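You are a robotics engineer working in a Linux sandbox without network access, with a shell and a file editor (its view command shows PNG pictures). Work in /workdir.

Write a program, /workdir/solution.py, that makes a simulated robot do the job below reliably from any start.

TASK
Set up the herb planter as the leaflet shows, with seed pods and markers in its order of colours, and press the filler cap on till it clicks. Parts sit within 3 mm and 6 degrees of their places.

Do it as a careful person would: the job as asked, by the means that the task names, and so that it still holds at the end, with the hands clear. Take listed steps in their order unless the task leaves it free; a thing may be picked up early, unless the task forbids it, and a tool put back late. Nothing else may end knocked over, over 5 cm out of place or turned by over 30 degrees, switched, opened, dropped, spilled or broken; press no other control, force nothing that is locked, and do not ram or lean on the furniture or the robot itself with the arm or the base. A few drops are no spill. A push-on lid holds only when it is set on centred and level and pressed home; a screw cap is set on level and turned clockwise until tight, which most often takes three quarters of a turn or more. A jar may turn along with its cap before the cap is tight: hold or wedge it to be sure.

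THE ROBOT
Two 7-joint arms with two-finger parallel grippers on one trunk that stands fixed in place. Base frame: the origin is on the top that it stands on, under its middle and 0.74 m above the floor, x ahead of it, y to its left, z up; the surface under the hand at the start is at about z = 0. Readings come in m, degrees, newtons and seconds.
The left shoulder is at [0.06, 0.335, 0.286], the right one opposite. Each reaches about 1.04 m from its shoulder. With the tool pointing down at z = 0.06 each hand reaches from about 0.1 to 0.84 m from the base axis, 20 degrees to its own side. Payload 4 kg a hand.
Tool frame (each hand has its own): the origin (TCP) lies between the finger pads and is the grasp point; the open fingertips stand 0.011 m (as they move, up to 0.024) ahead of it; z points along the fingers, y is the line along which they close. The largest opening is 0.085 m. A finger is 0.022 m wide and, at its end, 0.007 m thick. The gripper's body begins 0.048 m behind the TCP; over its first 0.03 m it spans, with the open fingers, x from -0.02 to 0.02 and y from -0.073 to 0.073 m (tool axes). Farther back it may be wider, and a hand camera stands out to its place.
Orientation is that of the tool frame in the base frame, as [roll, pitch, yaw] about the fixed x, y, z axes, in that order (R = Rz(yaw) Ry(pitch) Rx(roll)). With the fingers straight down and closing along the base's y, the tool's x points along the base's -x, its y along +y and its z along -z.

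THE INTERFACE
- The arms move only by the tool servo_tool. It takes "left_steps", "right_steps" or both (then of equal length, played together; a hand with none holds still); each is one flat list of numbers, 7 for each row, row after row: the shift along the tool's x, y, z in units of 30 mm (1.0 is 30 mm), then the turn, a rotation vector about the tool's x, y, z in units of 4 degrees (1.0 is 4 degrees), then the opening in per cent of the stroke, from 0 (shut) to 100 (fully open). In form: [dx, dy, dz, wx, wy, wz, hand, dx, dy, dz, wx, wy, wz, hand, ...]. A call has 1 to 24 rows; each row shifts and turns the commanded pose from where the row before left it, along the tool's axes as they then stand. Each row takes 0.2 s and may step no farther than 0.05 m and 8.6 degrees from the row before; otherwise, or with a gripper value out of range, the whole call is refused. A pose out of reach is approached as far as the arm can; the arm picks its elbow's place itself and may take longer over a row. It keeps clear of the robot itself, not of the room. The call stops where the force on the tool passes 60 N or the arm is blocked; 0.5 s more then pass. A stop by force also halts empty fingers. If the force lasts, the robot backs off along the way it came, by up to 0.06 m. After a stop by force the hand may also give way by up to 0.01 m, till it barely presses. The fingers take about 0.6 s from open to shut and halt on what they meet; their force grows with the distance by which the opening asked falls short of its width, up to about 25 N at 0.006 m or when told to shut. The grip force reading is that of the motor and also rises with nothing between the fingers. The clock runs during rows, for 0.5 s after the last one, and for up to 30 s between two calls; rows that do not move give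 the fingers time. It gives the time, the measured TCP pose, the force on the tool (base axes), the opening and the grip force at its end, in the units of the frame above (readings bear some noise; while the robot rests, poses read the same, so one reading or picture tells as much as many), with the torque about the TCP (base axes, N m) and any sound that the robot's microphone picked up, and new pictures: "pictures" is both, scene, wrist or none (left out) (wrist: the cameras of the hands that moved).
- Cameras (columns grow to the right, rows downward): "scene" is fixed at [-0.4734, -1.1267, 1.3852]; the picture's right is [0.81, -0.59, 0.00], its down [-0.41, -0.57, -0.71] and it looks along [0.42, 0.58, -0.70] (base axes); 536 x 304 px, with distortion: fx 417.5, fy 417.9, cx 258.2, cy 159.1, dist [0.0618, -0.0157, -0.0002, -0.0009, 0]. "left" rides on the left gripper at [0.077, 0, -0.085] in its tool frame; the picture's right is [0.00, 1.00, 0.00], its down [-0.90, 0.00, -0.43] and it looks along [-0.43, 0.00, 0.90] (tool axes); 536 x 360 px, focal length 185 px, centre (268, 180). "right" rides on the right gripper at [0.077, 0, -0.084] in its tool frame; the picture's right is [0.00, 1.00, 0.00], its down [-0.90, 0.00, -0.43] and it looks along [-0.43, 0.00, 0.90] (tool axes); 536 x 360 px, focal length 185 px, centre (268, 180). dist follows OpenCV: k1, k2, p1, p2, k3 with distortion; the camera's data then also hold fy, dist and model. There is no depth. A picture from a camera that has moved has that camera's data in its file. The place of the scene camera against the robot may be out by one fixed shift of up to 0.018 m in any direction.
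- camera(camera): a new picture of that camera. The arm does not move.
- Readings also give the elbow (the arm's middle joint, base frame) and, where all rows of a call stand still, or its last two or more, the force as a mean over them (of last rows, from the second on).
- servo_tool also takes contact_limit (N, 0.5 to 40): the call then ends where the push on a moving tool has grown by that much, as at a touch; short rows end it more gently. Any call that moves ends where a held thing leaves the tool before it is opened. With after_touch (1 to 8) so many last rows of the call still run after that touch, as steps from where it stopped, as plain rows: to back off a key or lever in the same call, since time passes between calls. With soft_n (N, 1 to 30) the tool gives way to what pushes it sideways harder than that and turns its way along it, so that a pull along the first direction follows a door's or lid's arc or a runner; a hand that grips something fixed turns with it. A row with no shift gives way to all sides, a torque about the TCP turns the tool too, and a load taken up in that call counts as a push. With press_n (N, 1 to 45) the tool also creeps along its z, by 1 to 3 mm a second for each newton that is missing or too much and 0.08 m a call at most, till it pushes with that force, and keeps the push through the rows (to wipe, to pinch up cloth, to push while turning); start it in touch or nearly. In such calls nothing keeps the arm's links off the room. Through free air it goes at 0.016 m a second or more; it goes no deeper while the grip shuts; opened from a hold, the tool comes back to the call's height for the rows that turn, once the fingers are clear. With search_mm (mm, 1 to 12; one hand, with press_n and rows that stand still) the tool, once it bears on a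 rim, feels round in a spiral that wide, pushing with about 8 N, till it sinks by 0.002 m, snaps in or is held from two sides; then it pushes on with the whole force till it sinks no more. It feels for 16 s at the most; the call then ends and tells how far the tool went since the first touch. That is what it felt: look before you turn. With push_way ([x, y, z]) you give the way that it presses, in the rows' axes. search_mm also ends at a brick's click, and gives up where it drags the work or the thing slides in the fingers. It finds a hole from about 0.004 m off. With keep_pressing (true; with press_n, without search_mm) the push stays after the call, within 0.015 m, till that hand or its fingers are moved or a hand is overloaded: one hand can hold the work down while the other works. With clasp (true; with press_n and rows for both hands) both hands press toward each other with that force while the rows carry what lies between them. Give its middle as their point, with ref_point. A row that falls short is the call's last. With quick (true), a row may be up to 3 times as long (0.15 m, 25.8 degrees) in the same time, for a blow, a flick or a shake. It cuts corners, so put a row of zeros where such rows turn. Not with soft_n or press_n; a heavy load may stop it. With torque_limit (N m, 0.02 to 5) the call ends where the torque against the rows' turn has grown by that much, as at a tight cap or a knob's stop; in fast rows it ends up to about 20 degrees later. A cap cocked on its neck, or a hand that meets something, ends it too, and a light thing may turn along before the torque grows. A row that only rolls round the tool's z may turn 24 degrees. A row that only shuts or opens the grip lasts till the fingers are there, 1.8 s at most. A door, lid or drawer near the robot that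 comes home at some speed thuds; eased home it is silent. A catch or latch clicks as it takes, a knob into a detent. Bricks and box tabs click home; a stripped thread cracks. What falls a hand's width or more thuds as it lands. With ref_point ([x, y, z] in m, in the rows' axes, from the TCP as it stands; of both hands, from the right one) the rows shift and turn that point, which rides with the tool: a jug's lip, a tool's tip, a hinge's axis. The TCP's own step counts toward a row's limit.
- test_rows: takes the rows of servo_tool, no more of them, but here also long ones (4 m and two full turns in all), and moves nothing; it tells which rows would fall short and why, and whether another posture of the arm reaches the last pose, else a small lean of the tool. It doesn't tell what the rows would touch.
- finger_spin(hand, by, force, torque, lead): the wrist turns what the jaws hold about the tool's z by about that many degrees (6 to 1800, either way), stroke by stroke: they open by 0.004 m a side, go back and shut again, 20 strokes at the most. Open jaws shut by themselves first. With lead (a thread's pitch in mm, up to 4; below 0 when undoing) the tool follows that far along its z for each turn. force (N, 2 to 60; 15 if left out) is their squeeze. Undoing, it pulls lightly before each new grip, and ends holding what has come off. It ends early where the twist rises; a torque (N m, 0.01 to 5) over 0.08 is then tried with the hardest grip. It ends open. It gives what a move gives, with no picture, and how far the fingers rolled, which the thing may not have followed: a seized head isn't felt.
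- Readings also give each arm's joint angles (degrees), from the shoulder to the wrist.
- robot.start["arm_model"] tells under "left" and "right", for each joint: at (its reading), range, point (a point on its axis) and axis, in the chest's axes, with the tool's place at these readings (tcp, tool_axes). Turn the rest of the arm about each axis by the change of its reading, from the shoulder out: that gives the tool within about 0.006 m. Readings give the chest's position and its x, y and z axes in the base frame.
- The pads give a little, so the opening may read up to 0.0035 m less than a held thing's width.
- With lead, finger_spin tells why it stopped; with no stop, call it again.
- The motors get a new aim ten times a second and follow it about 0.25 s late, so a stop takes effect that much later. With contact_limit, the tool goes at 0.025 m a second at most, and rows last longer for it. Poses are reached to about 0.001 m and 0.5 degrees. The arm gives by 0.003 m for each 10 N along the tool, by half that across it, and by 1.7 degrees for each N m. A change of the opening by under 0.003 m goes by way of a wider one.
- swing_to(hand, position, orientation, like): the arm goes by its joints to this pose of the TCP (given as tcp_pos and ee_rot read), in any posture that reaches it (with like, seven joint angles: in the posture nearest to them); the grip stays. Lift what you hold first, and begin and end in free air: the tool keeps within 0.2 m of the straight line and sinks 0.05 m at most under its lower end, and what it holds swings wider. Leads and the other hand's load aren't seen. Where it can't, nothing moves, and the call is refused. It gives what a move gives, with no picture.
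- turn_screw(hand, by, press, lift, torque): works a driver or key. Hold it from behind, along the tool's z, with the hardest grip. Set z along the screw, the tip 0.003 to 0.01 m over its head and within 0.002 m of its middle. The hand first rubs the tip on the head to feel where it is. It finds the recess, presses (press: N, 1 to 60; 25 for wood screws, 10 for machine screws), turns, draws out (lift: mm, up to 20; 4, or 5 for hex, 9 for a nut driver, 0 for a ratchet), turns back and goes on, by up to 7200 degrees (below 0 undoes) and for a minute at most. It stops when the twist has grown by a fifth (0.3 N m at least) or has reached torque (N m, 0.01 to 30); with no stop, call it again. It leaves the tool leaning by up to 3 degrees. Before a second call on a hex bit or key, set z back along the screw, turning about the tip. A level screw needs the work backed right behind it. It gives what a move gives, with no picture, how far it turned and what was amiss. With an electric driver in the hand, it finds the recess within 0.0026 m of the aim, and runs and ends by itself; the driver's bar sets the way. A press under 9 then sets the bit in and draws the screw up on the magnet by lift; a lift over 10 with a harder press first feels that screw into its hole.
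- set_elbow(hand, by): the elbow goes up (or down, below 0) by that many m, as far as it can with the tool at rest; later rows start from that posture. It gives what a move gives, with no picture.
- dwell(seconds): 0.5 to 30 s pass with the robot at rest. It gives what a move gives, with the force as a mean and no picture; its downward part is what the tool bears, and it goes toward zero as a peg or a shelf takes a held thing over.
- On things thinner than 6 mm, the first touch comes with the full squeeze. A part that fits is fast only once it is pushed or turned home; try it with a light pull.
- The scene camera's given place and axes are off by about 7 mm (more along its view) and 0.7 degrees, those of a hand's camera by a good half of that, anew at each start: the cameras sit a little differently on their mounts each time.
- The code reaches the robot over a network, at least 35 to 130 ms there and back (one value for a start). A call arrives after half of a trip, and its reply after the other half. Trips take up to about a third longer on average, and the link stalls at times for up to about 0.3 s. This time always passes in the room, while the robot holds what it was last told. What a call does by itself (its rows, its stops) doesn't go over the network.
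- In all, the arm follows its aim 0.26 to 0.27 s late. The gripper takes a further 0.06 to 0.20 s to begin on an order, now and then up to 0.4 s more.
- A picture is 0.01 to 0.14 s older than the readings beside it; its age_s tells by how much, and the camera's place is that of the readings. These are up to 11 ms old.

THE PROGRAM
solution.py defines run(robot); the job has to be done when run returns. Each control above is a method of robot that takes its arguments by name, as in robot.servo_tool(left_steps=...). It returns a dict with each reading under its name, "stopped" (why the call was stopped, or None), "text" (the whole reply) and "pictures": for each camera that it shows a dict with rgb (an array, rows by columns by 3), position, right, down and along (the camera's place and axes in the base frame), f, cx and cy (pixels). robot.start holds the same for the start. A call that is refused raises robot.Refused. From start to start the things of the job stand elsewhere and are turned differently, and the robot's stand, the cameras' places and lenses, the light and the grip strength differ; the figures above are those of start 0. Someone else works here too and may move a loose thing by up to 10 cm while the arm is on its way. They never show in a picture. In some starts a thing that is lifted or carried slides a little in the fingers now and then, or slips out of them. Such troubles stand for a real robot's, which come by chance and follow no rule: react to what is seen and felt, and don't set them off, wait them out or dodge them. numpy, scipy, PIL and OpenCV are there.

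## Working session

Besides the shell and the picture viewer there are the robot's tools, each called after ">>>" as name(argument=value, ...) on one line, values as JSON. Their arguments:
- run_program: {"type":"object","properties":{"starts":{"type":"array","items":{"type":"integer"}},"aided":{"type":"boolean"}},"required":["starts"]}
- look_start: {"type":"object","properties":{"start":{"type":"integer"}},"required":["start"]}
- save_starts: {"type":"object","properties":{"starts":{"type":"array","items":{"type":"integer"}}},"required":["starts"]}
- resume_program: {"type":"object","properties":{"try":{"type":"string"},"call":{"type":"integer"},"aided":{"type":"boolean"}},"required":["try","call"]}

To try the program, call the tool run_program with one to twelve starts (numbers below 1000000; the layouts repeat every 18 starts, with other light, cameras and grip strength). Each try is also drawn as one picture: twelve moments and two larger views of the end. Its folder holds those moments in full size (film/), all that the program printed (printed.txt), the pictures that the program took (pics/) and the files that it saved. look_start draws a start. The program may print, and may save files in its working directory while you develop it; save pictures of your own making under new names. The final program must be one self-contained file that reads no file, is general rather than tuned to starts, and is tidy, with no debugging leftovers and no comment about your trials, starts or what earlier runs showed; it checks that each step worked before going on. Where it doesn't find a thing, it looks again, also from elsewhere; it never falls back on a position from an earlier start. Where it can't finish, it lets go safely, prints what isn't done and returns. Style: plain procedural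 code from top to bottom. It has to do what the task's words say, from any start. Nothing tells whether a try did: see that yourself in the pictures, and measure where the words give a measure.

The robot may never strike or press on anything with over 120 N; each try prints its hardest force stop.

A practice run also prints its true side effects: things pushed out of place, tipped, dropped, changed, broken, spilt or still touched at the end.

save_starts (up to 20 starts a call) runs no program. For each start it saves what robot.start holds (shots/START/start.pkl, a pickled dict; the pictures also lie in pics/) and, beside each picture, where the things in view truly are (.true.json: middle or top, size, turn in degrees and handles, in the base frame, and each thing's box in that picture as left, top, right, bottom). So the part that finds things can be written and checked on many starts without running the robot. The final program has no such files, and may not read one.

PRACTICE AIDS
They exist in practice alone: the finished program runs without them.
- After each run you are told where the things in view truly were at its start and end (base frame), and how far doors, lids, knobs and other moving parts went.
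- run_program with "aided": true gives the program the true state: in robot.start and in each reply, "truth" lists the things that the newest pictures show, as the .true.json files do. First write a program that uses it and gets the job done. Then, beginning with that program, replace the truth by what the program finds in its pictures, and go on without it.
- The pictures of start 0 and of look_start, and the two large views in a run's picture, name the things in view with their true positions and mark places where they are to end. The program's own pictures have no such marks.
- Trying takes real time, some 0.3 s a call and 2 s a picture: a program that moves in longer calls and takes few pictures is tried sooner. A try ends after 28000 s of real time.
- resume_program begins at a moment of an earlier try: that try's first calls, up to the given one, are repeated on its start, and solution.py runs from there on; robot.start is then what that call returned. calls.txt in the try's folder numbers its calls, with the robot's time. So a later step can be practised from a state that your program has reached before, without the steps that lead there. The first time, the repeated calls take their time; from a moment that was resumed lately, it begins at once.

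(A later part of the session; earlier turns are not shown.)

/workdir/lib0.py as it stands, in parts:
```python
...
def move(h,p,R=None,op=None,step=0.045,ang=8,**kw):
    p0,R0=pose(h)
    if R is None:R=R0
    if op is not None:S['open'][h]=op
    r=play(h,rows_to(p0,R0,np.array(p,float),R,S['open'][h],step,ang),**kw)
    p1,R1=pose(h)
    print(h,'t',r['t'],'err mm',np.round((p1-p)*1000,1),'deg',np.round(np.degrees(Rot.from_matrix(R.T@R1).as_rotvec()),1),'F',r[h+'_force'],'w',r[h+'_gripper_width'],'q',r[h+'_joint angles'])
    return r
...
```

View /workdir/tmp/m.png

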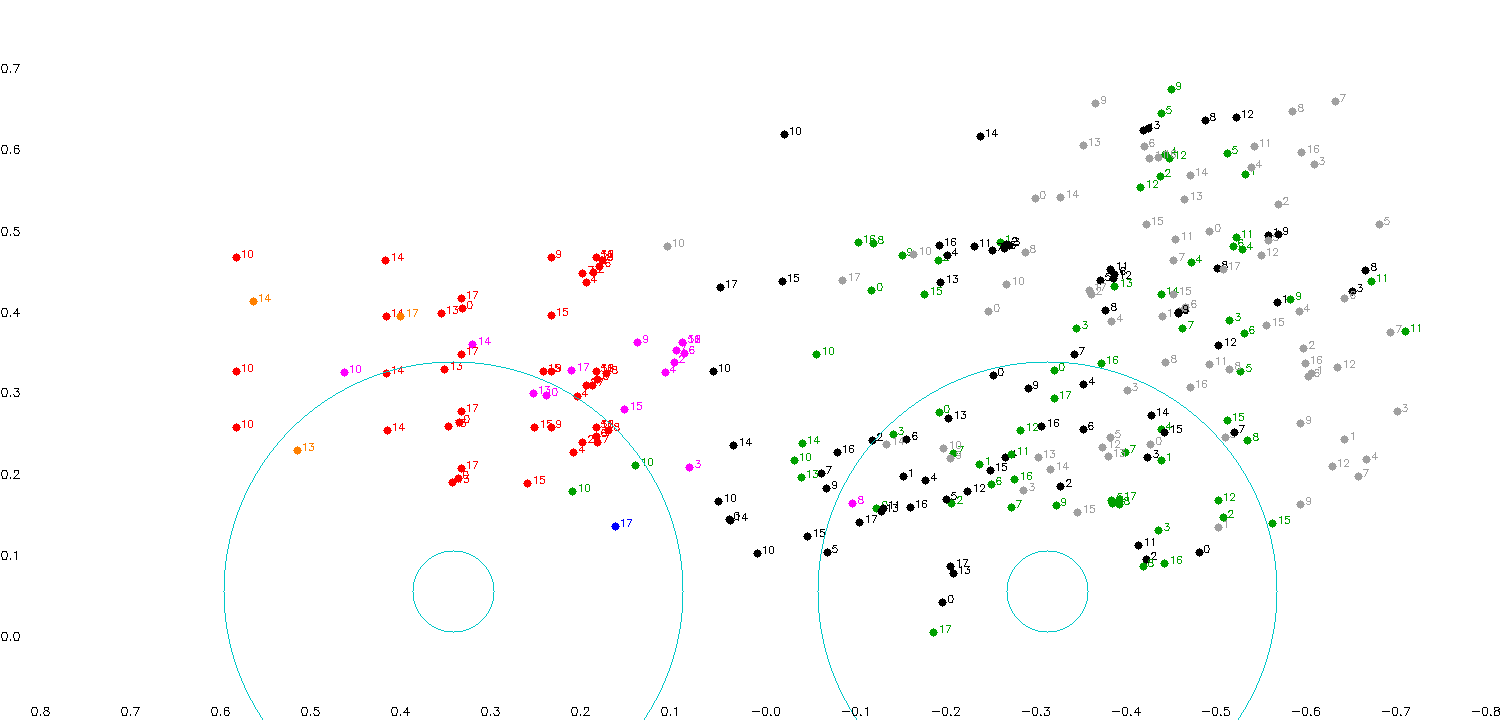

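```bash
cd /workdir && cat > src/a_geometry.py <<'E'
"""Sets up the herb planter: deck, filler cap, float gauge, cups, seed pods, markers, domes."""
import itertools

import cv2
import numpy as np
from scipy import ndimage
from scipy.optimize import least_squares
from scipy.spatial.transform import Rotation

UP = np.array([0.0, 0.0, 1.0])
HANDS = ('left', 'right')
OPEN = 0.085


# ---------------------------------------------------------------- geometry

def unit(v):
    return v / np.maximum(np.linalg.norm(v, axis=-1, keepdims=True), 1e-9)


def dot(a, b):
    return (a * b).sum(-1)


def angle(a, b):
    return np.degrees(np.arccos(np.clip(dot(unit(a), unit(b)), -1, 1)))


def turn(axis, degrees):
    """Rotation matrix (or a stack of them) about an axis."""
    vector = np.asarray(degrees, float)[..., None] * np.asarray(axis, float)
    return Rotation.from_rotvec(vector.reshape(-1, 3), degrees=True).as_matrix().reshape(vector.shape + (3,))


def pointing_down(yaw, lean=0.0):
    """Tool axes with the fingers down; a lean swings them away from the camera's side."""
    return turn(UP, yaw) @ np.diag([-1.0, 1.0, -1.0]) @ turn([0, 1, 0], -np.asarray(lean))


def piece(z0, z1, r0=0.0, r1=None, half=(0, 0), at=(0, 0), tone=None):
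    """A convex piece, given in mm: a rectangle widened by radius r0 at height z0 and by r1 at z1."""
    r1 = r0 if r1 is None else r1
    a = (np.arange(32) + 0.5) * np.pi / 16
    out = np.c_[np.cos(a), np.sin(a)]
    rings = [np.c_[at + np.sign(out) * half + r * out * 1.003, np.full(32, z)] for z, r in ((z0, r0), (z1, r1))]
    return dict(rings=np.array(rings) / 1000, centre=np.r_[at, (z0 + z1) / 2] / 1000,
                half=np.r_[half, (z1 - z0) / 2] / 1000, radius=max(r0, r1) / 1000, tone=tone)


def rod(a, b, radius):
    """A solid (centre, axes, half sizes, radius) round the line from a to b."""
    z = unit(b - a)
    x = unit(np.cross(z, [0.6, 0.8, 0.0]))
    return (a + b) / 2, np.c_[x, np.cross(z, x), z], np.array([0, 0, np.linalg.norm(b - a) / 2]), radius


def half_space(point, inward):
    """A solid that fills all behind a plane."""
    return rod(np.asarray(point, float), point - 2.0 * np.asarray(inward), 3.0)


def distance(solids, points, far=0.1):
    """Distance from each point to the nearest solid, below zero inside; at most `far`."""
    flat = points.reshape(-1, 3).astype(np.float32)
    best = np.full(len(flat), far, np.float32)
    for centre, axes, half, radius in solids:
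        q = np.abs(flat @ np.float32(axes) - np.float32(centre @ axes)) - np.float32(half)
        near = np.flatnonzero((q[:, 0] < radius + far) & (q[:, 1] < radius + far) & (q[:, 2] < far))
        x, y, z = q[near].T
        side = np.hypot(np.maximum(x, 0), np.maximum(y, 0)) + np.minimum(np.maximum(x, y), 0) - radius
        away = np.hypot(np.maximum(side, 0), np.maximum(z, 0)) + np.minimum(np.maximum(side, z), 0)
        best[near] = np.minimum(best[near], away)
    return best.reshape(points.shape[:-1])


E
cat > src/c_arm.py <<'E'
# ---------------------------------------------------------------- the arms

ELBOW_SWIVEL = {'left': -22.0, 'right': 0.0}
TRUNK = [rod(np.zeros(3), np.array([0, 0, 0.11]), 0.055),
         (np.array([-0.02, 0, 0.09]), np.eye(3), np.array([0.06, 0.02, 0.025]), 0.02),
         rod(np.array([0, 0, 0.1]), np.array([-0.2, 0, 0.6]), 0.025)]


def begin(robot):
    """The program's state: latest readings, arm models and all that is known about the table."""
    w = dict(robot=robot, read=robot.start, arm={}, gap={}, mount={}, views=[], things=[], room=[], held={})
    for hand in HANDS:
        model, chest = robot.start['arm_model'][hand], robot.start['chest position']
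        points, tcp = np.add(model['point'], chest), np.add(model['tcp'], chest)
        w['arm'][hand] = dict(
            joints=np.array(model['at']), points=points, axes=unit(np.array(model['axis'])), tcp=tcp,
            tool=np.array(model['tool_axes']).T, shoulder=np.r_[points[0, :2], points[1, 2]],
            upper=np.linalg.norm(points[3] - points[1]), fore=np.linalg.norm(points[5] - points[3]),
            wrist=np.linalg.norm(tcp - points[5]))
        w['gap'][hand] = OPEN
        w['mount'][hand] = np.zeros(6)
    return w


def other(hand):
    return HANDS[hand == 'left']


def pose(w, hand):
    axes = Rotation.from_euler('xyz', w['read'][hand + '_ee_rot'], degrees=True).as_matrix()
    return np.array(w['read'][hand + '_tcp_pos'], float), axes


def width(w, hand):
    return w['read'][hand + '_gripper_width']


def fingertip(gap):
    """How far the fingertips stand ahead of the TCP at this opening."""
    return 0.011 + 0.05715 * (np.sqrt(1 - ((gap / 2 - 0.0057) / 0.05715) ** 2) - np.cos(0.7))


def finger_sections(gap):
    """Cross-sections of one finger and its links: z, inner y, outer y, half width in x."""
    g, z = gap / 2, fingertip(gap)
    return np.array([[z, g, g + 0.007, 0.011], [z - 0.007, g, g + 0.0135, 0.011], [z - 0.037, g, g + 0.0135, 0.011],
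                     [z - 0.043, g, g + 0.031, 0.014], [-0.072, 0.008, 0.057 + 0.4 * g, 0.02],
                     [-0.1, 0.0, 0.057 + 0.4 * g, 0.02]])


def hand_points(gap):
    """Points on the gripper and its camera in the tool frame, and the room to leave round each."""
    sections = finger_sections(gap)
    points = []
    for behind in (0, 3.5, 7, 13, 20, 28, 37, 43, 52, 64, 78, 94, 110):
        z = sections[0, 0] - behind / 1000
        inner, outer, half = (np.interp(-z, -sections[:, 0], sections[:, k]) for k in (1, 2, 3))
        for side in (-1, 1):
            points += [[x * half, side * y, z] for x in (-1, 0, 1) for y in (inner, outer)]
    points += itertools.product((-0.015, 0.015), (-0.015, 0, 0.015), (-0.068,))
    points += itertools.product((0.05, 0.07, 0.09), (-0.022, 0, 0.022), (-0.08,))
    points += itertools.product((0.1,), (-0.022, 0, 0.022), (-0.105, -0.125))
    points = np.array(points)
    return points, np.interp(-points[:, 2], [0.0, 0.08], [0.0, 0.008])


def posture(w, hand, p, R):
    """Elbow, wrist and joint figures of the arm for tool poses (p, R), its elbow held as usual."""
    arm, z = w['arm'][hand], R[..., 2]
    wrist = p - arm['wrist'] * z
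    span = np.linalg.norm(wrist - arm['shoulder'], axis=-1, keepdims=True)
    along = (wrist - arm['shoulder']) / span
    up = unit(UP - along * along[..., 2:])
    left, swivel = np.cross(up, along), np.radians(ELBOW_SWIVEL[hand])
    ahead = (arm['upper'] ** 2 - arm['fore'] ** 2 + span ** 2) / (2 * span)
    aside = np.sqrt(np.maximum(arm['upper'] ** 2 - ahead ** 2, 0))
    elbow = arm['shoulder'] + ahead * along + aside * (np.cos(swivel) * up + np.sin(swivel) * left)
    fore = unit(wrist - elbow)
    out = unit(fore - z * dot(fore, z)[..., None])
    roll = np.degrees(np.arctan2(dot(np.cross(out, R[..., 0]), z), -dot(out, R[..., 0]))) % 360
    twist = angle(np.cross(out, z), np.cross(elbow - arm['shoulder'], fore))
    return dict(wrist=wrist, elbow=elbow, span=span[..., 0], along=along, up=up, left=left, out=out,
                bend=angle(fore, z), roll=roll, twist=twist)


def ease(w, hand, p, R):
    """How far poses lie within the joints' ranges, roughly in degrees; below zero they are out of reach."""
    g = posture(w, hand, p, R)
    return np.min([(g['span'] - 0.256) * 300, (0.718 - g['span']) * 300, g['bend'] - 20, 108 - g['bend'],
                   g['roll'] - 40, 325 - g['roll'], 120 - g['twist']], axis=0)


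def arm_solids(w, hand, p, R, elbow=None):
    g = posture(w, hand, p, R)
    elbow = g['elbow'] if elbow is None else np.array(elbow)
    return [rod(w['arm'][hand]['shoulder'], elbow, 0.055), rod(elbow, g['wrist'], 0.055),
            rod(g['wrist'] - 0.05 * R[:, 2], p - 0.1 * R[:, 2], 0.05),
            (p + R @ [0.04, 0, -0.05], R, np.array([0.06, 0.07, 0.075]), 0.005)]


def column(w, hand):
    shoulder = w['arm'][hand]['shoulder']
    return rod(shoulder * [1, 1, 0], shoulder + 0.05 * UP, 0.058)


def obstacles(w, hand, but=None, other_at=None):
    """All that this hand has to keep clear of, with the other arm where it is or at `other_at`."""
    far = other(hand)
    arm = (arm_solids(w, far, *other_at) if other_at else
           arm_solids(w, far, *pose(w, far), w['read'][far + '_elbow']))
    things = [solid for thing in w['things'] if thing is not but and thing is not w['held'].get(hand)
              for solid in solids_of(thing)]
    return w['room'] + TRUNK + [column(w, far)] + arm + things


def clearance(w, hand, p, R, gap, solids, load=None):
    """Free room round the hand, what it holds (points in the tool frame) and the arm at poses (p, R)."""
    points, margins = hand_points(gap)
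    if load is not None:
        points, margins = np.vstack([points, load]), np.r_[margins, np.zeros(len(load))]
    points = np.vstack([points, np.outer(np.linspace(-0.115, -0.31, 8), UP)])
    margins = np.r_[margins, np.full(8, 0.052)]
    room = (distance(solids + [column(w, hand)], p[:, None] + points @ R.transpose(0, 2, 1), 0.08) - margins).min(1)
    g, t = posture(w, hand, p, R), np.linspace(0, 1, 7)[1:, None, None]
    links = np.concatenate([g['elbow'] * t + w['arm'][hand]['shoulder'] * (1 - t), g['elbow'] * t + g['wrist'] * (1 - t)])
    return np.minimum(room, distance(solids, links).min(0) - 0.07)


def swivel(w, hand):
    """The elbow's lean from upright, in degrees; positive to the left."""
    g = posture(w, hand, *pose(w, hand))
    elbow = w['read'][hand + '_elbow'] - w['arm'][hand]['shoulder']
    return np.degrees(np.arctan2(elbow @ g['left'], elbow @ g['up']))


def forward(arm, joints):
    """Tool position, tool axes and elbow for these joint angles."""
    R, shift = np.eye(3), np.zeros(3)
    for i, (point, axis) in enumerate(zip(arm['points'], arm['axes'])):
        if i == 3:
            elbow = R @ point + shift
        step = turn(axis, joints[i] - arm['joints'][i])
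        R, shift = R @ step, shift + R @ (point - step @ point)
    return R @ arm['tcp'] + shift, R @ arm['tool'], elbow


def tend_elbow(w, hand):
    """Keeps the right elbow up and the left one leaning inward, away from the wall beside it."""
    now, (p, R) = swivel(w, hand), pose(w, hand)
    if (-48 < now < -10) if hand == 'left' else abs(now) < 28:
        return
    elbow = posture(w, hand, p, R)['elbow']
    if hand == 'right' or now < -3:
        w['read'] = w['robot'].set_elbow(hand=hand, by=float(elbow[2] - w['read'][hand + '_elbow'][2]))
    elif p[2] > 0.16:
        start = np.array(w['read'][hand + '_joint angles'])

        def miss(joints):
            p1, R1, elbow1 = forward(w['arm'][hand], joints)
            return np.r_[p1 - p, 0.2 * Rotation.from_matrix(R.T @ R1).as_rotvec(), 0.1 * (elbow1 - elbow),
                         1e-5 * (joints - start)]
        try:
            w['read'] = w['robot'].swing_to(hand=hand, position=p.tolist(), orientation=w['read'][hand + '_ee_rot'],
                                            like=least_squares(miss, start).x.tolist())
        except w['robot'].Refused:
            pass
    log('elbow', hand, round(now), round(swivel(w, hand)))  # DEV


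# ---------------------------------------------------------------- moving

def rows_for(start, poses, gap):
    (p, R), rows = start, []
    for p1, R1 in poses:
        spin = Rotation.from_matrix(R.T @ R1).as_rotvec(degrees=True)
        rows += [*(R.T @ (p1 - p) / 0.03), *(spin / 4), 100 * min(gap / OPEN, 1)]
        p, R = p1, R1
    return [float(x) for x in rows]


def play(w, hand, poses, **options):
    """One servo call through these poses, counted from the measured pose; returns its reply."""
    rows = rows_for(pose(w, hand), poses, w['gap'][hand])
    w['read'] = w['robot'].servo_tool(**{hand + '_steps': rows}, **options)
    trace(w, hand, poses, options)  # DEV
    return w['read']


def rest(w, hand, rows=1, **options):
    return play(w, hand, [pose(w, hand)] * rows, **options)


def grip(w, hand, gap):
    w['gap'][hand] = gap
    rest(w, hand)


def is_at(w, hand, p, R):
    p1, R1 = pose(w, hand)
    return np.linalg.norm(p1 - p) < 0.012 and Rotation.from_matrix(R.T @ R1).magnitude() < np.radians(4)


def line(start, p, R, step=0.035):
    spin = Rotation.from_matrix(start[1].T @ R).as_rotvec(degrees=True)
    count = int(max(np.linalg.norm(p - start[0]) / step, np.linalg.norm(spin) / 7)) + 1
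    return [(start[0] + (p - start[0]) * t, start[1] @ turn(spin, t)) for t in np.linspace(0, 1, count + 1)[1:]]


def follow(w, hand, poses, chunk=24, **options):
    """Plays the poses in as many calls as it takes; tells whether the last one was reached."""
    for first in range(0, len(poses), chunk):
        part = poses[first:first + chunk]
        reply = play(w, hand, line(pose(w, hand), *part[0], 0.049) + part[1:], **options)
        if reply['stopped'] or not is_at(w, hand, *part[-1]):
            return False
    return True


def go(w, hand, p, R=None, step=0.035, **options):
    """A straight move."""
    start = pose(w, hand)
    return follow(w, hand, line(start, p, start[1] if R is None else R, step), 20, **options)


def settle(w, hand, p, R, within=0.0004):
    """Works off the sideways error that is left after a move."""
    for _ in range(5):
        now = pose(w, hand)[0]
        if np.linalg.norm((now - p)[:2]) < within or not go(w, hand, np.r_[p[:2], now[2]], R):
            return


def arc(w, hand, start, goal, inward, upward):
    """Poses that swing the wrist round the shoulder from start to goal, bowed inward and upward."""
    shoulder, ends = w['arm'][hand]['shoulder'], []
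    for p, R in (start, goal):
        g = posture(w, hand, p, R)
        x, y, _ = g['wrist'] - shoulder
        bearing = np.degrees(np.arctan2(y, x))
        ends.append(np.r_[bearing, np.hypot(x, y), p[2], g['roll'], turn(UP, -bearing) @ R[:, 2]])
    if np.allclose(start[0], pose(w, hand)[0]):
        last_joint = w['read'][hand + '_joint angles'][6] * (1 if hand == 'right' else -1)
        ends[0][3] += 360 * np.round((180 + last_joint - ends[0][3]) / 360)
    t = np.linspace(0, 1, 121)[:, None]
    path, bow = ends[0] + (ends[1] - ends[0]) * t, np.minimum(1, 1.3 * np.sin(np.pi * t[:, 0]))
    around = turn(UP, path[:, 0])
    z = unit(np.einsum('nij,nj->ni', around, path[:, 4:]))
    radius = np.maximum(path[:, 1] - inward * bow, np.minimum(path[:, 1], 0.27))
    p = shoulder + around[:, :, 0] * radius[:, None] + w['arm'][hand]['wrist'] * z
    p[:, 2] = path[:, 2] + upward * bow
    out, roll = posture(w, hand, p, np.stack([z] * 3, -1))['out'], np.radians(path[:, 3:4])
    x = np.cross(z, out) * np.sin(roll) - out * np.cos(roll)
    R = np.stack([x, np.cross(z, x), z], -1)
    turned = np.degrees(Rotation.from_matrix(R[:-1].transpose(0, 2, 1) @ R[1:]).magnitude())
    rows = np.r_[0, np.cumsum(np.maximum(np.linalg.norm(np.diff(p, axis=0), axis=1) / 0.04, turned / 6.8) + 1e-6)]
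    keep = np.searchsorted(rows, np.linspace(0, rows[-1], int(rows[-1]) + 2)[1:-1])
    keep = np.unique(np.r_[keep, len(p) - 1])
    return p[keep], R[keep]


def route(w, hand, p, R):
    """The roomiest short arc from here to a pose, as a list of poses; None if each one touches something."""
    start, solids, load = pose(w, hand), obstacles(w, hand), load_points(w, hand)
    gap = max(w['gap'][hand], width(w, hand))
    ends = np.array([start[0], p]), np.array([start[1], R])
    wanted = min(0.012, clearance(w, hand, *ends, gap, solids, load).min() - 0.001)
    least_ease = min(0, ease(w, hand, *ends).min()) - 6
    best = (-np.inf, None)
    for inward, upward in sorted(itertools.product((0, 0.07, -0.07, 0.15, 0.25), (0, 0.05, 0.11, 0.2)),
                                 key=lambda bow: abs(bow[0]) + bow[1]):
        ps, Rs = arc(w, hand, start, (p, R), inward, upward)
        room = min(clearance(w, hand, ps, Rs, gap, solids, load).min(),
                   0.02 + 0.003 * (ease(w, hand, ps, Rs).min() - least_ease) * 3)
        if room > best[0]:
            best = (room, list(zip(ps, Rs)))
        if room >= wanted:
            break
    return best[1] if best[0] > min(0.002, wanted - 0.002) else None


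def travel(w, hand, p, R):
    """Moves through free air to a pose; tells whether the hand got there."""
    for _ in range(3):
        tend_elbow(w, hand)
        poses = route(w, hand, p, R)
        if poses is None:
            log('no route', hand, p)  # DEV
            return False
        chunk = 7 if hand == 'left' else 20
        for first in range(0, len(poses), chunk):
            if not follow(w, hand, poses[first:first + chunk]):
                break
            tend_elbow(w, hand)
        if is_at(w, hand, p, R):
            return True
        if w['read']['stopped']:
            return False
    return False


E
cat > src/dev.py <<'E'
import pickle, time  # DEV
def log(*a):  # DEV
    print(*[np.round(x,4) if isinstance(x,(np.ndarray,float,np.floating)) else x for x in a])  # DEV
def trace(w,h,poses,options):  # DEV
    r=w['read'];p1,R1=pose(w,h);p,R=poses[-1]  # DEV
    print('   .',h[0],r['t'],'n',len(poses),'p',np.round(p1,3),'err',np.round((p1-p)*1000,1),np.round(np.degrees(Rotation.from_matrix(R.T@R1).magnitude()),1),'sw %.0f roll %.0f'%(swivel(w,h),posture(w,h,p1,R1)['roll']),'q7',r[h+'_joint angles'][6],'F',r[h+'_force'],'w',r[h+'_gripper_width'],{k:v for k,v in options.items() if k!='pictures'} or '',(r['stopped'] or '')[:90],{k:v for k,v in r.items() if not k.startswith(('left','right','chest','stopped')) and k not in('text','t','pictures','truth')} or '')  # DEV
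def dump(w,h,reply):  # DEV
    w['n']=w.get('n',0)+1  # DEV
    pickle.dump({'hand':h,'rgb':reply['pictures'][h]['rgb'],'pic':{k:v for k,v in reply['pictures'][h].items() if k!='rgb'},'r':{k:v for k,v in reply.items() if k not in('pictures','text')},'mount':w['mount'][h]},open('v%03d.pkl'%w['n'],'wb'))  # DEV
E
cat > src/t_survey.py <<'E'
def solids_of(t): return []
def load_points(w,h): return None
def ring_pose(w,h,bearing,radius,z,lean,roll=180):
    s=w['arm'][h]['shoulder'];p=np.r_[(s+turn(UP,bearing)[:,0]*radius)[:2],z]
    return p,pointing_down(bearing+roll,lean)
def run(robot):
    w=begin(robot)
    ymax=max(0.45,pose(w,'left')[0][1]+0.09)
    w['room']=[half_space([0,0,0.12],UP),half_space([0,ymax,0],[0,-1,0]),half_space([0.62,0,0],[-1,0,0])]
    def shot(h,p,R):
        ok=travel(w,h,p,R);log('SHOT',h,p,ok)
        r=rest(w,h,pictures='wrist');dump(w,h,r)
    h='right'
    shot(h,np.array([0.40,-0.03,0.30]),pointing_down(0,35))
    shot(h,np.array([0.40,-0.2,0.30]),pointing_down(-30,30))
    for b in(50,15,-20,-50): shot(h,*ring_pose(w,h,b,0.40,0.32,-25))
    for b in(-65,-30,5,40,75): shot(h,*ring_pose(w,h,b,0.28,0.28,0))
    travel(w,h,*ring_pose(w,h,-45,0.33,0.33,0))
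    h='left'
    travel(w,h,np.array([0.40,0.28,0.30]),pointing_down(-70,0))
    shot(h,np.array([0.40,0.2,0.30]),pointing_down(-70,25))
    for b in(-40,-5): shot(h,*ring_pose(w,h,b,0.40,0.32,-25))
    for b in(0,-35,-70): shot(h,*ring_pose(w,h,b,0.28,0.28,0))
E
cat > sim0.py <<'E'
# kinematic stand-in for the robot, to check planning offline
import pickle,numpy as np,types
from scipy.spatial.transform import Rotation
def make(S,k):
    s=pickle.load(open(f'/workdir/shots/{k}/start.pkl','rb'));rb=types.SimpleNamespace(start=s,Refused=ValueError)
    W=S.begin(rb);st=dict(s);st['pictures']={h:s['pictures'][h] for h in S.HANDS}
    def put(h,p,R):
        st[h+'_tcp_pos']=p.tolist();st[h+'_ee_rot']=Rotation.from_matrix(R).as_euler('xyz',degrees=True).tolist()
        g=S.posture(W,h,p,R);st[h+'_elbow']=g['elbow'].tolist();q=list(st[h+'_joint angles']);q[6]=round(float((g['roll']-180)*(1 if h=='right' else -1)));st[h+'_joint angles']=q
    def servo_tool(**kw):
        for h in S.HANDS:
            if h+'_steps' in kw:
                W['read']=st;p,R=S.pose(W,h);rows=np.reshape(kw[h+'_steps'],(-1,7));assert len(rows)<=24
                for r in rows:
                    assert np.linalg.norm(r[:3])*0.03<=0.05 and np.linalg.norm(r[3:6])*4<=8.6,r
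                    p=p+R@r[:3]*0.03;R=R@Rotation.from_rotvec(r[3:6]*4,degrees=True).as_matrix()
                put(h,p,R);st['t']=round(st['t']+0.2*len(rows)+0.6,1);st[h+'_gripper_width']=round(rows[-1,6]*0.00085,4)
        return {k:v for k,v in st.items() if k!='arm_model'}
    def swing(hand,**kw):
        W['read']=st;put(hand,*S.pose(W,hand));return {k:v for k,v in st.items() if k!='arm_model'}
    rb.servo_tool=servo_tool;rb.swing_to=swing;rb.set_elbow=swing
    return rb
E
cat src/a_geometry.py src/dev.py src/c_arm.py src/t_survey.py > solution.py && mkdir -p tmp/cwd && cd tmp/cwd && PYTHONPATH=/workdir python3 -c "
import solution as S,sim0,time
t=time.time();S.run(sim0.make(S,3));print(time.time()-t)" | cut -c1-150
```

```text
Traceback (most recent call last):
  File "<string>", line 2, in <module>
    import solution as S,sim0,time
  File "/workdir/solution.py", line 4, in <module>
    import cv2
ModuleNotFoundError: No module named 'cv2'
```

```bash
cd /workdir/tmp/cwd && echo $PYTHONPATH && PYTHONPATH=/workdir:$PYTHONPATH python3 -c "
import solution as S,sim0,time
t=time.time();S.run(sim0.make(S,3));print(time.time()-t)" | cut -c1-150
```

```text
   . r 1.8 n 6 p [ 0.4  -0.03  0.3 ] err [ 0. -0.  0.] 0.0 sw 0 roll 275 q7 95 F [0.2, -0.4, -0.5] w 0.085   
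SHOT right [ 0.4  -0.03  0.3 ] True
   . r 2.6 n 1 p [ 0.4  -0.03  0.3 ] err [0. 0. 0.] 0.0 sw 0 roll 275 q7 95 F [0.2, -0.4, -0.5] w 0.085   
   . r 4.2 n 5 p [ 0.4 -0.2  0.3] err [ 0. -0.  0.] 0.0 sw -0 roll 269 q7 89 F [0.2, -0.4, -0.5] w 0.085   
SHOT right [ 0.4 -0.2  0.3] True
   . r 5.0 n 1 p [ 0.4 -0.2  0.3] err [0. 0. 0.] 0.0 sw -0 roll 269 q7 89 F [0.2, -0.4, -0.5] w 0.085   
   . r 9.2 n 18 p [ 0.317 -0.024  0.32 ] err [0. 0. 0.] 0.0 sw 0 roll 180 q7 0 F [0.2, -0.4, -0.5] w 0.085   
SHOT right [ 0.3169 -0.0238  0.32  ] True
   . r 10.0 n 1 p [ 0.317 -0.024  0.32 ] err [0. 0. 0.] 0.0 sw 0 roll 180 q7 0 F [0.2, -0.4, -0.5] w 0.085   
   . r 12.0 n 7 p [ 0.446 -0.227  0.32 ] err [0. 0. 0.] 0.0 sw 0 roll 180 q7 0 F [0.2, -0.4, -0.5] w 0.085   
SHOT right [ 0.4462 -0.2267  0.32  ] True
   . r 12.8 n 1 p [ 0.446 -0.227  0.32 ] err [0. 0. 0.] 0.0 sw 0 roll 180 q7 0 F [0.2, -0.4, -0.5] w 0.085   
   . r 14.8 n 7 p [ 0.436 -0.467  0.32 ] err [0. 0. 0.] 0.0 sw 0 roll 180 q7 0 F [0.2, -0.4, -0.5] w 0.085   
SHOT right [ 0.4357 -0.467   0.32  ] True
   . r 15.6 n 1 p [ 0.436 -0.467  0.32 ] err [0. 0. 0.] 0.0 sw -0 roll 180 q7 0 F [0.2, -0.4, -0.5] w 0.085   
   . r 17.4 n 6 p [ 0.317 -0.637  0.32 ] err [0. 0. 0.] 0.0 sw 0 roll 180 q7 0 F [0.2, -0.4, -0.5] w 0.085   
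SHOT right [ 0.3169 -0.6366  0.32  ] True
   . r 18.2 n 1 p [ 0.317 -0.637  0.32 ] err [0. 0. 0.] 0.0 sw 0 roll 180 q7 0 F [0.2, -0.4, -0.5] w 0.085   
   . r 19.8 n 5 p [ 0.178 -0.584  0.28 ] err [0. 0. 0.] 0.0 sw -0 roll 180 q7 0 F [0.2, -0.4, -0.5] w 0.085   
SHOT right [ 0.1781 -0.584   0.28  ] True
   . r 20.6 n 1 p [ 0.178 -0.584  0.28 ] err [0. 0. 0.] 0.0 sw 0 roll 180 q7 0 F [0.2, -0.4, -0.5] w 0.085   
   . r 22.4 n 6 p [ 0.302 -0.47   0.28 ] err [0. 0. 0.] 0.0 sw 0 roll 180 q7 0 F [0.2, -0.4, -0.5] w 0.085   
SHOT right [ 0.3023 -0.4702  0.28  ] True
   . r 23.2 n 1 p [ 0.302 -0.47   0.28 ] err [0. 0. 0.] 0.0 sw 0 roll 180 q7 0 F [0.2, -0.4, -0.5] w 0.085   
   . r 25.0 n 6 p [ 0.339 -0.306  0.28 ] err [0. 0. 0.] 0.0 sw -0 roll 180 q7 0 F [0.2, -0.4, -0.5] w 0.085   
SHOT right [ 0.3387 -0.3058  0.28  ] True
   . r 25.8 n 1 p [ 0.339 -0.306  0.28 ] err [0. 0. 0.] 0.0 sw 0 roll 180 q7 0 F [0.2, -0.4, -0.5] w 0.085   
   . r 27.6 n 6 p [ 0.274 -0.15   0.28 ] err [0. 0. 0.] 0.0 sw 0 roll 180 q7 0 F [0.2, -0.4, -0.5] w 0.085   
SHOT right [ 0.2743 -0.1502  0.28  ] True
   . r 28.4 n 1 p [ 0.274 -0.15   0.28 ] err [0. 0. 0.] 0.0 sw 0 roll 180 q7 0 F [0.2, -0.4, -0.5] w 0.085   
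   . r 30.2 n 6 p [ 0.132 -0.06   0.28 ] err [0. 0. 0.] 0.0 sw -0 roll 180 q7 0 F [0.2, -0.4, -0.5] w 0.085   
SHOT right [ 0.1323 -0.0597  0.28  ] True
   . r 31.0 n 1 p [ 0.132 -0.06   0.28 ] err [0. 0. 0.] 0.0 sw -0 roll 180 q7 0 F [0.2, -0.4, -0.5] w 0.085   
   . r 35.4 n 19 p [ 0.293 -0.564  0.33 ] err [-0.  0.  0.] 0.0 sw -0 roll 180 q7 0 F [0.2, -0.4, -0.5] w 0.085   
elbow left -1 -22
   . l 37.4 n 7 p [0.401 0.313 0.323] err [0. 0. 0.] 0.0 sw -22 roll 299 q7 -119 F [-0.3, 0.9, -0.5] w 0.085   
   . l 38.8 n 4 p [0.4  0.28 0.3 ] err [0. 0. 0.] 0.0 sw -22 roll 279 q7 -99 F [-0.3, 0.9, -0.5] w 0.085   
   . l 40.2 n 4 p [0.4 0.2 0.3] err [0. 0. 0.] 0.0 sw -22 roll 260 q7 -80 F [-0.3, 0.9, -0.5] w 0.085   
SHOT left [0.4 0.2 0.3] True
   . l 41.0 n 1 p [0.4 0.2 0.3] err [0. 0. 0.] 0.0 sw -22 roll 260 q7 -80 F [-0.3, 0.9, -0.5] w 0.085   
   . l 43.2 n 8 p [0.393 0.163 0.306] err [0. 0. 0.] 0.0 sw -22 roll 227 q7 -47 F [-0.3, 0.9, -0.5] w 0.085   
   . l 45.2 n 7 p [0.384 0.124 0.312] err [0. 0. 0.] 0.0 sw -22 roll 194 q7 -14 F [-0.3, 0.9, -0.5] w 0.085   
   . l 47.2 n 7 p [0.371 0.084 0.318] err [0. 0. 0.] 0.0 sw -22 roll 162 q7 18 F [-0.3, 0.9, -0.5] w 0.085   
   . l 48.2 n 2 p [0.366 0.073 0.32 ] err [0. 0. 0.] 0.0 sw -22 roll 153 q7 27 F [-0.3, 0.9, -0.5] w 0.085   
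SHOT left [0.3662 0.0727 0.32  ] True
   . l 49.0 n 1 p [0.366 0.073 0.32 ] err [0. 0. 0.] 0.0 sw -22 roll 153 q7 27 F [-0.3, 0.9, -0.5] w 0.085   
   . l 51.0 n 7 p [0.458 0.295 0.32 ] err [ 0. -0.  0.] 0.0 sw -22 roll 153 q7 27 F [-0.3, 0.9, -0.5] w 0.085   
SHOT left [0.4583 0.2949 0.32  ] True
   . l 51.8 n 1 p [0.458 0.295 0.32 ] err [0. 0. 0.] 0.0 sw -22 roll 153 q7 27 F [-0.3, 0.9, -0.5] w 0.085   
   . l 53.2 n 4 p [0.34 0.33 0.28] err [0. 0. 0.] 0.0 sw -22 roll 158 q7 22 F [-0.3, 0.9, -0.5] w 0.085   
SHOT left [0.3398 0.3298 0.28  ] True
   . l 54.0 n 1 p [0.34 0.33 0.28] err [0. 0. 0.] 0.0 sw -22 roll 158 q7 22 F [-0.3, 0.9, -0.5] w 0.085   
   . l 55.8 n 6 p [0.289 0.169 0.28 ] err [0. 0. 0.] 0.0 sw -22 roll 158 q7 22 F [-0.3, 0.9, -0.5] w 0.085   
SHOT left [0.2892 0.1692 0.28  ] True
   . l 56.6 n 1 p [0.289 0.169 0.28 ] err [0. 0. 0.] 0.0 sw -22 roll 158 q7 22 F [-0.3, 0.9, -0.5] w 0.085   
   . l 58.4 n 6 p [0.156 0.067 0.28 ] err [-0.  0.  0.] 0.0 sw -22 roll 158 q7 22 F [-0.3, 0.9, -0.5] w 0.085   
SHOT left [0.1556 0.0667 0.28  ] True
   . l 59.2 n 1 p [0.156 0.067 0.28 ] err [0. 0. 0.] 0.0 sw -22 roll 158 q7 22 F [-0.3, 0.9, -0.5] w 0.085   
0.7116124629974365
```

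```bash
cd /workdir && cat >> src/t_survey.py <<'E'
    print('\n'*1500)
E
sed -i "s/^    print('\\\\n'\*1500)/    print(' '*2500)/" src/t_survey.py; tail -2 src/t_survey.py; cat src/a_geometry.py src/dev.py src/c_arm.py src/t_survey.py > solution.py
```

```text
    for b in(0,-35,-70): shot(h,*ring_pose(w,h,b,0.28,0.28,0))
    print(' '*2500)
```

>>> run_program(starts=[3,9,10,12], aided=true)

```text
start 3: the program ran to its end; ended at 68 s after 43 calls; force stops 0; side effects: none; picture: runs/010_start3/film.png
truly, at the start (base frame, m): planter deck middle [0.213, 0.067, 0.024], turned -1.0 degrees; pod cup middle [0.225, -0.442, 0.038], turned -161.0 degrees; basil seed pod middle [0.384, -0.363, 0.042], turned 99.0 degrees; sprouting dome middle [0.185, -0.304, 0.02], turned 105.0 degrees; basil marker middle [0.332, 0.171, 0.03], turned -90.0 degrees; pod cup middle [0.43, -0.669, 0.03], turned 158.0 degrees; chive seed pod middle [0.254, -0.159, 0.034], turned -40.0 degrees; sprouting dome middle [0.282, -0.719, 0.02], turned -78.0 degrees; chive marker middle [0.472, 0.171, 0.03], turned -90.0 degrees; pod cup middle [0.487, -0.288, 0.03], turned 170.0 degrees; dill seed pod middle [0.135, -0.454, 0.034], turned 87.0 degrees; sprouting dome middle [0.308, -0.419, 0.028], turned -12.0 degrees; dill marker middle [0.262, 0.171, 0.03], turned -90.0 degrees; pod cup middle [0.632, -0.443, 0.03], turned -171.0 degrees; thyme seed pod middle [0.394, -0.533, 0.042], turned -100.0 degrees; sprouting dome middle [0.587, -0.627, 0.02], turned 179.0 degrees
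truly, at the end (base frame, m): planter deck middle [0.213, 0.067, 0.024], turned -1.0 degrees; pod cup middle [0.225, -0.442, 0.038], turned -161.0 degrees; basil seed pod middle [0.384, -0.363, 0.042], turned 99.0 degrees; sprouting dome middle [0.185, -0.304, 0.02], turned 105.0 degrees; basil marker middle [0.332, 0.171, 0.03], turned -90.0 degrees; pod cup middle [0.43, -0.669, 0.03], turned 158.0 degrees; chive seed pod middle [0.254, -0.159, 0.034], turned -40.0 degrees; sprouting dome middle [0.282, -0.719, 0.02], turned -78.0 degrees; chive marker middle [0.472, 0.171, 0.03], turned -90.0 degrees; pod cup middle [0.487, -0.288, 0.03], turned 170.0 degrees; dill seed pod middle [0.135, -0.454, 0.034], turned 87.0 degrees; sprouting dome middle [0.308, -0.419, 0.028], turned -12.0 degrees; dill marker middle [0.262, 0.171, 0.03], turned -90.0 degrees; pod cup middle [0.632, -0.443, 0.03], turned -171.0 degrees; thyme seed pod middle [0.394, -0.533, 0.042], turned -100.0 degrees; sprouting dome middle [0.587, -0.627, 0.02], turned 179.0 degrees

start 9: the program ran to its end; ended at 69 s after 43 calls; force stops 0; side effects: none; picture: runs/010_start9/film.png
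truly, at the start (base frame, m): planter deck middle [0.367, 0.125, 0.025], turned 0.0 degrees; pod cup middle [0.311, -0.309, 0.038], turned -99.0 degrees; basil seed pod middle [0.68, -0.468, 0.034], turned -174.0 degrees; sprouting dome middle [0.224, -0.223, 0.02], turned -143.0 degrees; basil marker middle [0.332, 0.221, 0.03], turned -90.0 degrees; pod cup middle [0.501, -0.587, 0.02], turned -175.0 degrees; chive seed pod middle [0.475, -0.169, 0.034], turned 21.0 degrees; sprouting dome middle [0.662, -0.384, 0.02], turned 20.0 degrees; chive marker middle [0.472, 0.221, 0.03], turned -90.0 degrees; pod cup middle [0.187, -0.085, 0.03], turned 111.0 degrees; dill seed pod middle [0.42, -0.601, 0.034], turned -5.0 degrees; sprouting dome middle [0.267, -0.612, 0.02], turned 23.0 degrees; dill marker middle [0.262, 0.221, 0.03], turned -90.0 degrees; pod cup middle [0.404, -0.476, 0.038], turned -160.0 degrees; thyme seed pod middle [0.166, -0.34, 0.034], turned -47.0 degrees; sprouting dome middle [0.167, -0.612, 0.02], turned 86.0 degrees
truly, at the end (base frame, m): planter deck middle [0.367, 0.125, 0.025], turned 0.0 degrees; pod cup middle [0.311, -0.309, 0.038], turned -99.0 degrees; basil seed pod middle [0.68, -0.468, 0.034], turned -174.0 degrees; sprouting dome middle [0.224, -0.223, 0.02], turned -143.0 degrees; basil marker middle [0.332, 0.221, 0.03], turned -90.0 degrees; pod cup middle [0.501, -0.587, 0.02], turned -175.0 degrees; chive seed pod middle [0.475, -0.169, 0.034], turned 21.0 degrees; sprouting dome middle [0.662, -0.384, 0.02], turned 20.0 degrees; chive marker middle [0.472, 0.221, 0.03], turned -90.0 degrees; pod cup middle [0.187, -0.085, 0.03], turned 111.0 degrees; dill seed pod middle [0.42, -0.601, 0.034], turned -5.0 degrees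; sprouting dome middle [0.267, -0.612, 0.02], turned 23.0 degrees; dill marker middle [0.262, 0.221, 0.03], turned -90.0 degrees; pod cup middle [0.404, -0.476, 0.038], turned -160.0 degrees; thyme seed pod middle [0.166, -0.34, 0.034], turned -47.0 degrees; sprouting dome middle [0.167, -0.612, 0.02], turned 86.0 degrees

start 10: the program ran to its end; ended at 69 s after 44 calls; force stops 0; side effects: none; picture: runs/010_start10/film.png
truly, at the start (base frame, m): planter deck middle [0.33, 0.451, 0.025], turned -177.0 degrees; pod cup middle [0.171, 0.035, 0.02], turned 129.0 degrees; basil seed pod middle [0.183, 0.197, 0.034], turned 159.0 degrees; sprouting dome middle [0.236, -0.215, 0.025], turned 73.0 degrees; basil marker middle [0.332, 0.571, 0.03], turned -90.0 degrees; pod cup middle [0.624, -0.038, 0.03], turned 103.0 degrees; chive seed pod middle [0.221, -0.049, 0.042], turned -81.0 degrees; sprouting dome middle [0.476, -0.182, 0.028], turned -106.0 degrees; chive marker middle [0.472, 0.571, 0.03], turned -90.0 degrees; pod cup middle [0.332, 0.041, 0.038], turned -13.0 degrees; dill seed pod middle [0.353, -0.074, 0.042], turned -112.0 degrees; sprouting dome middle [0.486, 0.092, 0.02], turned 167.0 degrees; dill marker middle [0.262, 0.571, 0.03], turned -90.0 degrees; pod cup middle [0.107, -0.008, 0.03], turned 36.0 degrees; thyme seed pod middle [0.215, 0.127, 0.034], turned 28.0 degrees; sprouting dome middle [0.439, -0.285, 0.02], turned 67.0 degrees
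truly, at the end (base frame, m): planter deck middle [0.33, 0.451, 0.025], turned -177.0 degrees; pod cup middle [0.171, 0.035, 0.02], turned 129.0 degrees; basil seed pod middle [0.183, 0.197, 0.034], turned 159.0 degrees; sprouting dome middle [0.236, -0.215, 0.025], turned 73.0 degrees; basil marker middle [0.332, 0.571, 0.03], turned -90.0 degrees; pod cup middle [0.624, -0.038, 0.03], turned 103.0 degrees; chive seed pod middle [0.221, -0.049, 0.042], turned -81.0 degrees; sprouting dome middle [0.476, -0.182, 0.028], turned -106.0 degrees; pod cup middle [0.332, 0.041, 0.038], turned -13.0 degrees; dill seed pod middle [0.353, -0.074, 0.042], turned -112.0 degrees; sprouting dome middle [0.486, 0.092, 0.02], turned 167.0 degrees; dill marker middle [0.262, 0.571, 0.03], turned -90.0 degrees; pod cup middle [0.107, -0.008, 0.03], turned 36.0 degrees; thyme seed pod middle [0.215, 0.127, 0.034], turned 28.0 degrees; sprouting dome middle [0.439, -0.285, 0.02], turned 67.0 degrees; thyme marker middle [0.402, 0.571, 0.03], turned -90.0 degrees

start 12: the program ran to its end; ended at 68 s after 43 calls; force stops 0; side effects: none; picture: runs/010_start12/film.png
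truly, at the start (base frame, m): planter deck middle [0.367, 0.075, 0.025], turned 0.0 degrees; pod cup middle [0.183, -0.242, 0.03], turned -44.0 degrees; basil seed pod middle [0.259, -0.301, 0.034], turned 101.0 degrees; sprouting dome middle [0.238, -0.392, 0.028], turned 131.0 degrees; basil marker middle [0.332, 0.171, 0.03], turned -90.0 degrees; pod cup middle [0.446, -0.404, 0.038], turned 13.0 degrees; chive seed pod middle [0.172, -0.52, 0.016], turned 91.0 degrees; sprouting dome middle [0.337, -0.653, 0.02], turned -89.0 degrees; chive marker middle [0.472, 0.171, 0.03], turned -90.0 degrees; pod cup middle [0.363, -0.521, 0.038], turned 160.0 degrees; dill seed pod middle [0.559, -0.434, 0.016], turned 89.0 degrees; sprouting dome middle [0.475, -0.568, 0.028], turned 102.0 degrees; dill marker middle [0.262, 0.171, 0.03], turned -90.0 degrees; pod cup middle [0.645, -0.54, 0.03], turned -163.0 degrees; thyme seed pod middle [0.594, -0.466, 0.034], turned 106.0 degrees; sprouting dome middle [0.214, -0.647, 0.02], turned -11.0 degrees
truly, at the end (base frame, m): planter deck middle [0.367, 0.075, 0.025], turned 0.0 degrees; pod cup middle [0.183, -0.242, 0.03], turned -44.0 degrees; basil seed pod middle [0.259, -0.301, 0.034], turned 101.0 degrees; sprouting dome middle [0.238, -0.392, 0.028], turned 131.0 degrees; basil marker middle [0.332, 0.171, 0.03], turned -90.0 degrees; pod cup middle [0.446, -0.404, 0.038], turned 13.0 degrees; chive seed pod middle [0.172, -0.52, 0.016], turned 91.0 degrees; sprouting dome middle [0.337, -0.653, 0.02], turned -89.0 degrees; chive marker middle [0.472, 0.171, 0.03], turned -90.0 degrees; pod cup middle [0.363, -0.521, 0.038], turned 160.0 degrees; dill seed pod middle [0.559, -0.434, 0.016], turned 89.0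 degrees; sprouting dome middle [0.475, -0.568, 0.028], turned 102.0 degrees; dill marker middle [0.262, 0.171, 0.03], turned -90.0 degrees; pod cup middle [0.645, -0.54, 0.03], turned -163.0 degrees; thyme seed pod middle [0.594, -0.466, 0.034], turned 106.0 degrees; sprouting dome middle [0.214, -0.647, 0.02], turned -11.0 degrees
```

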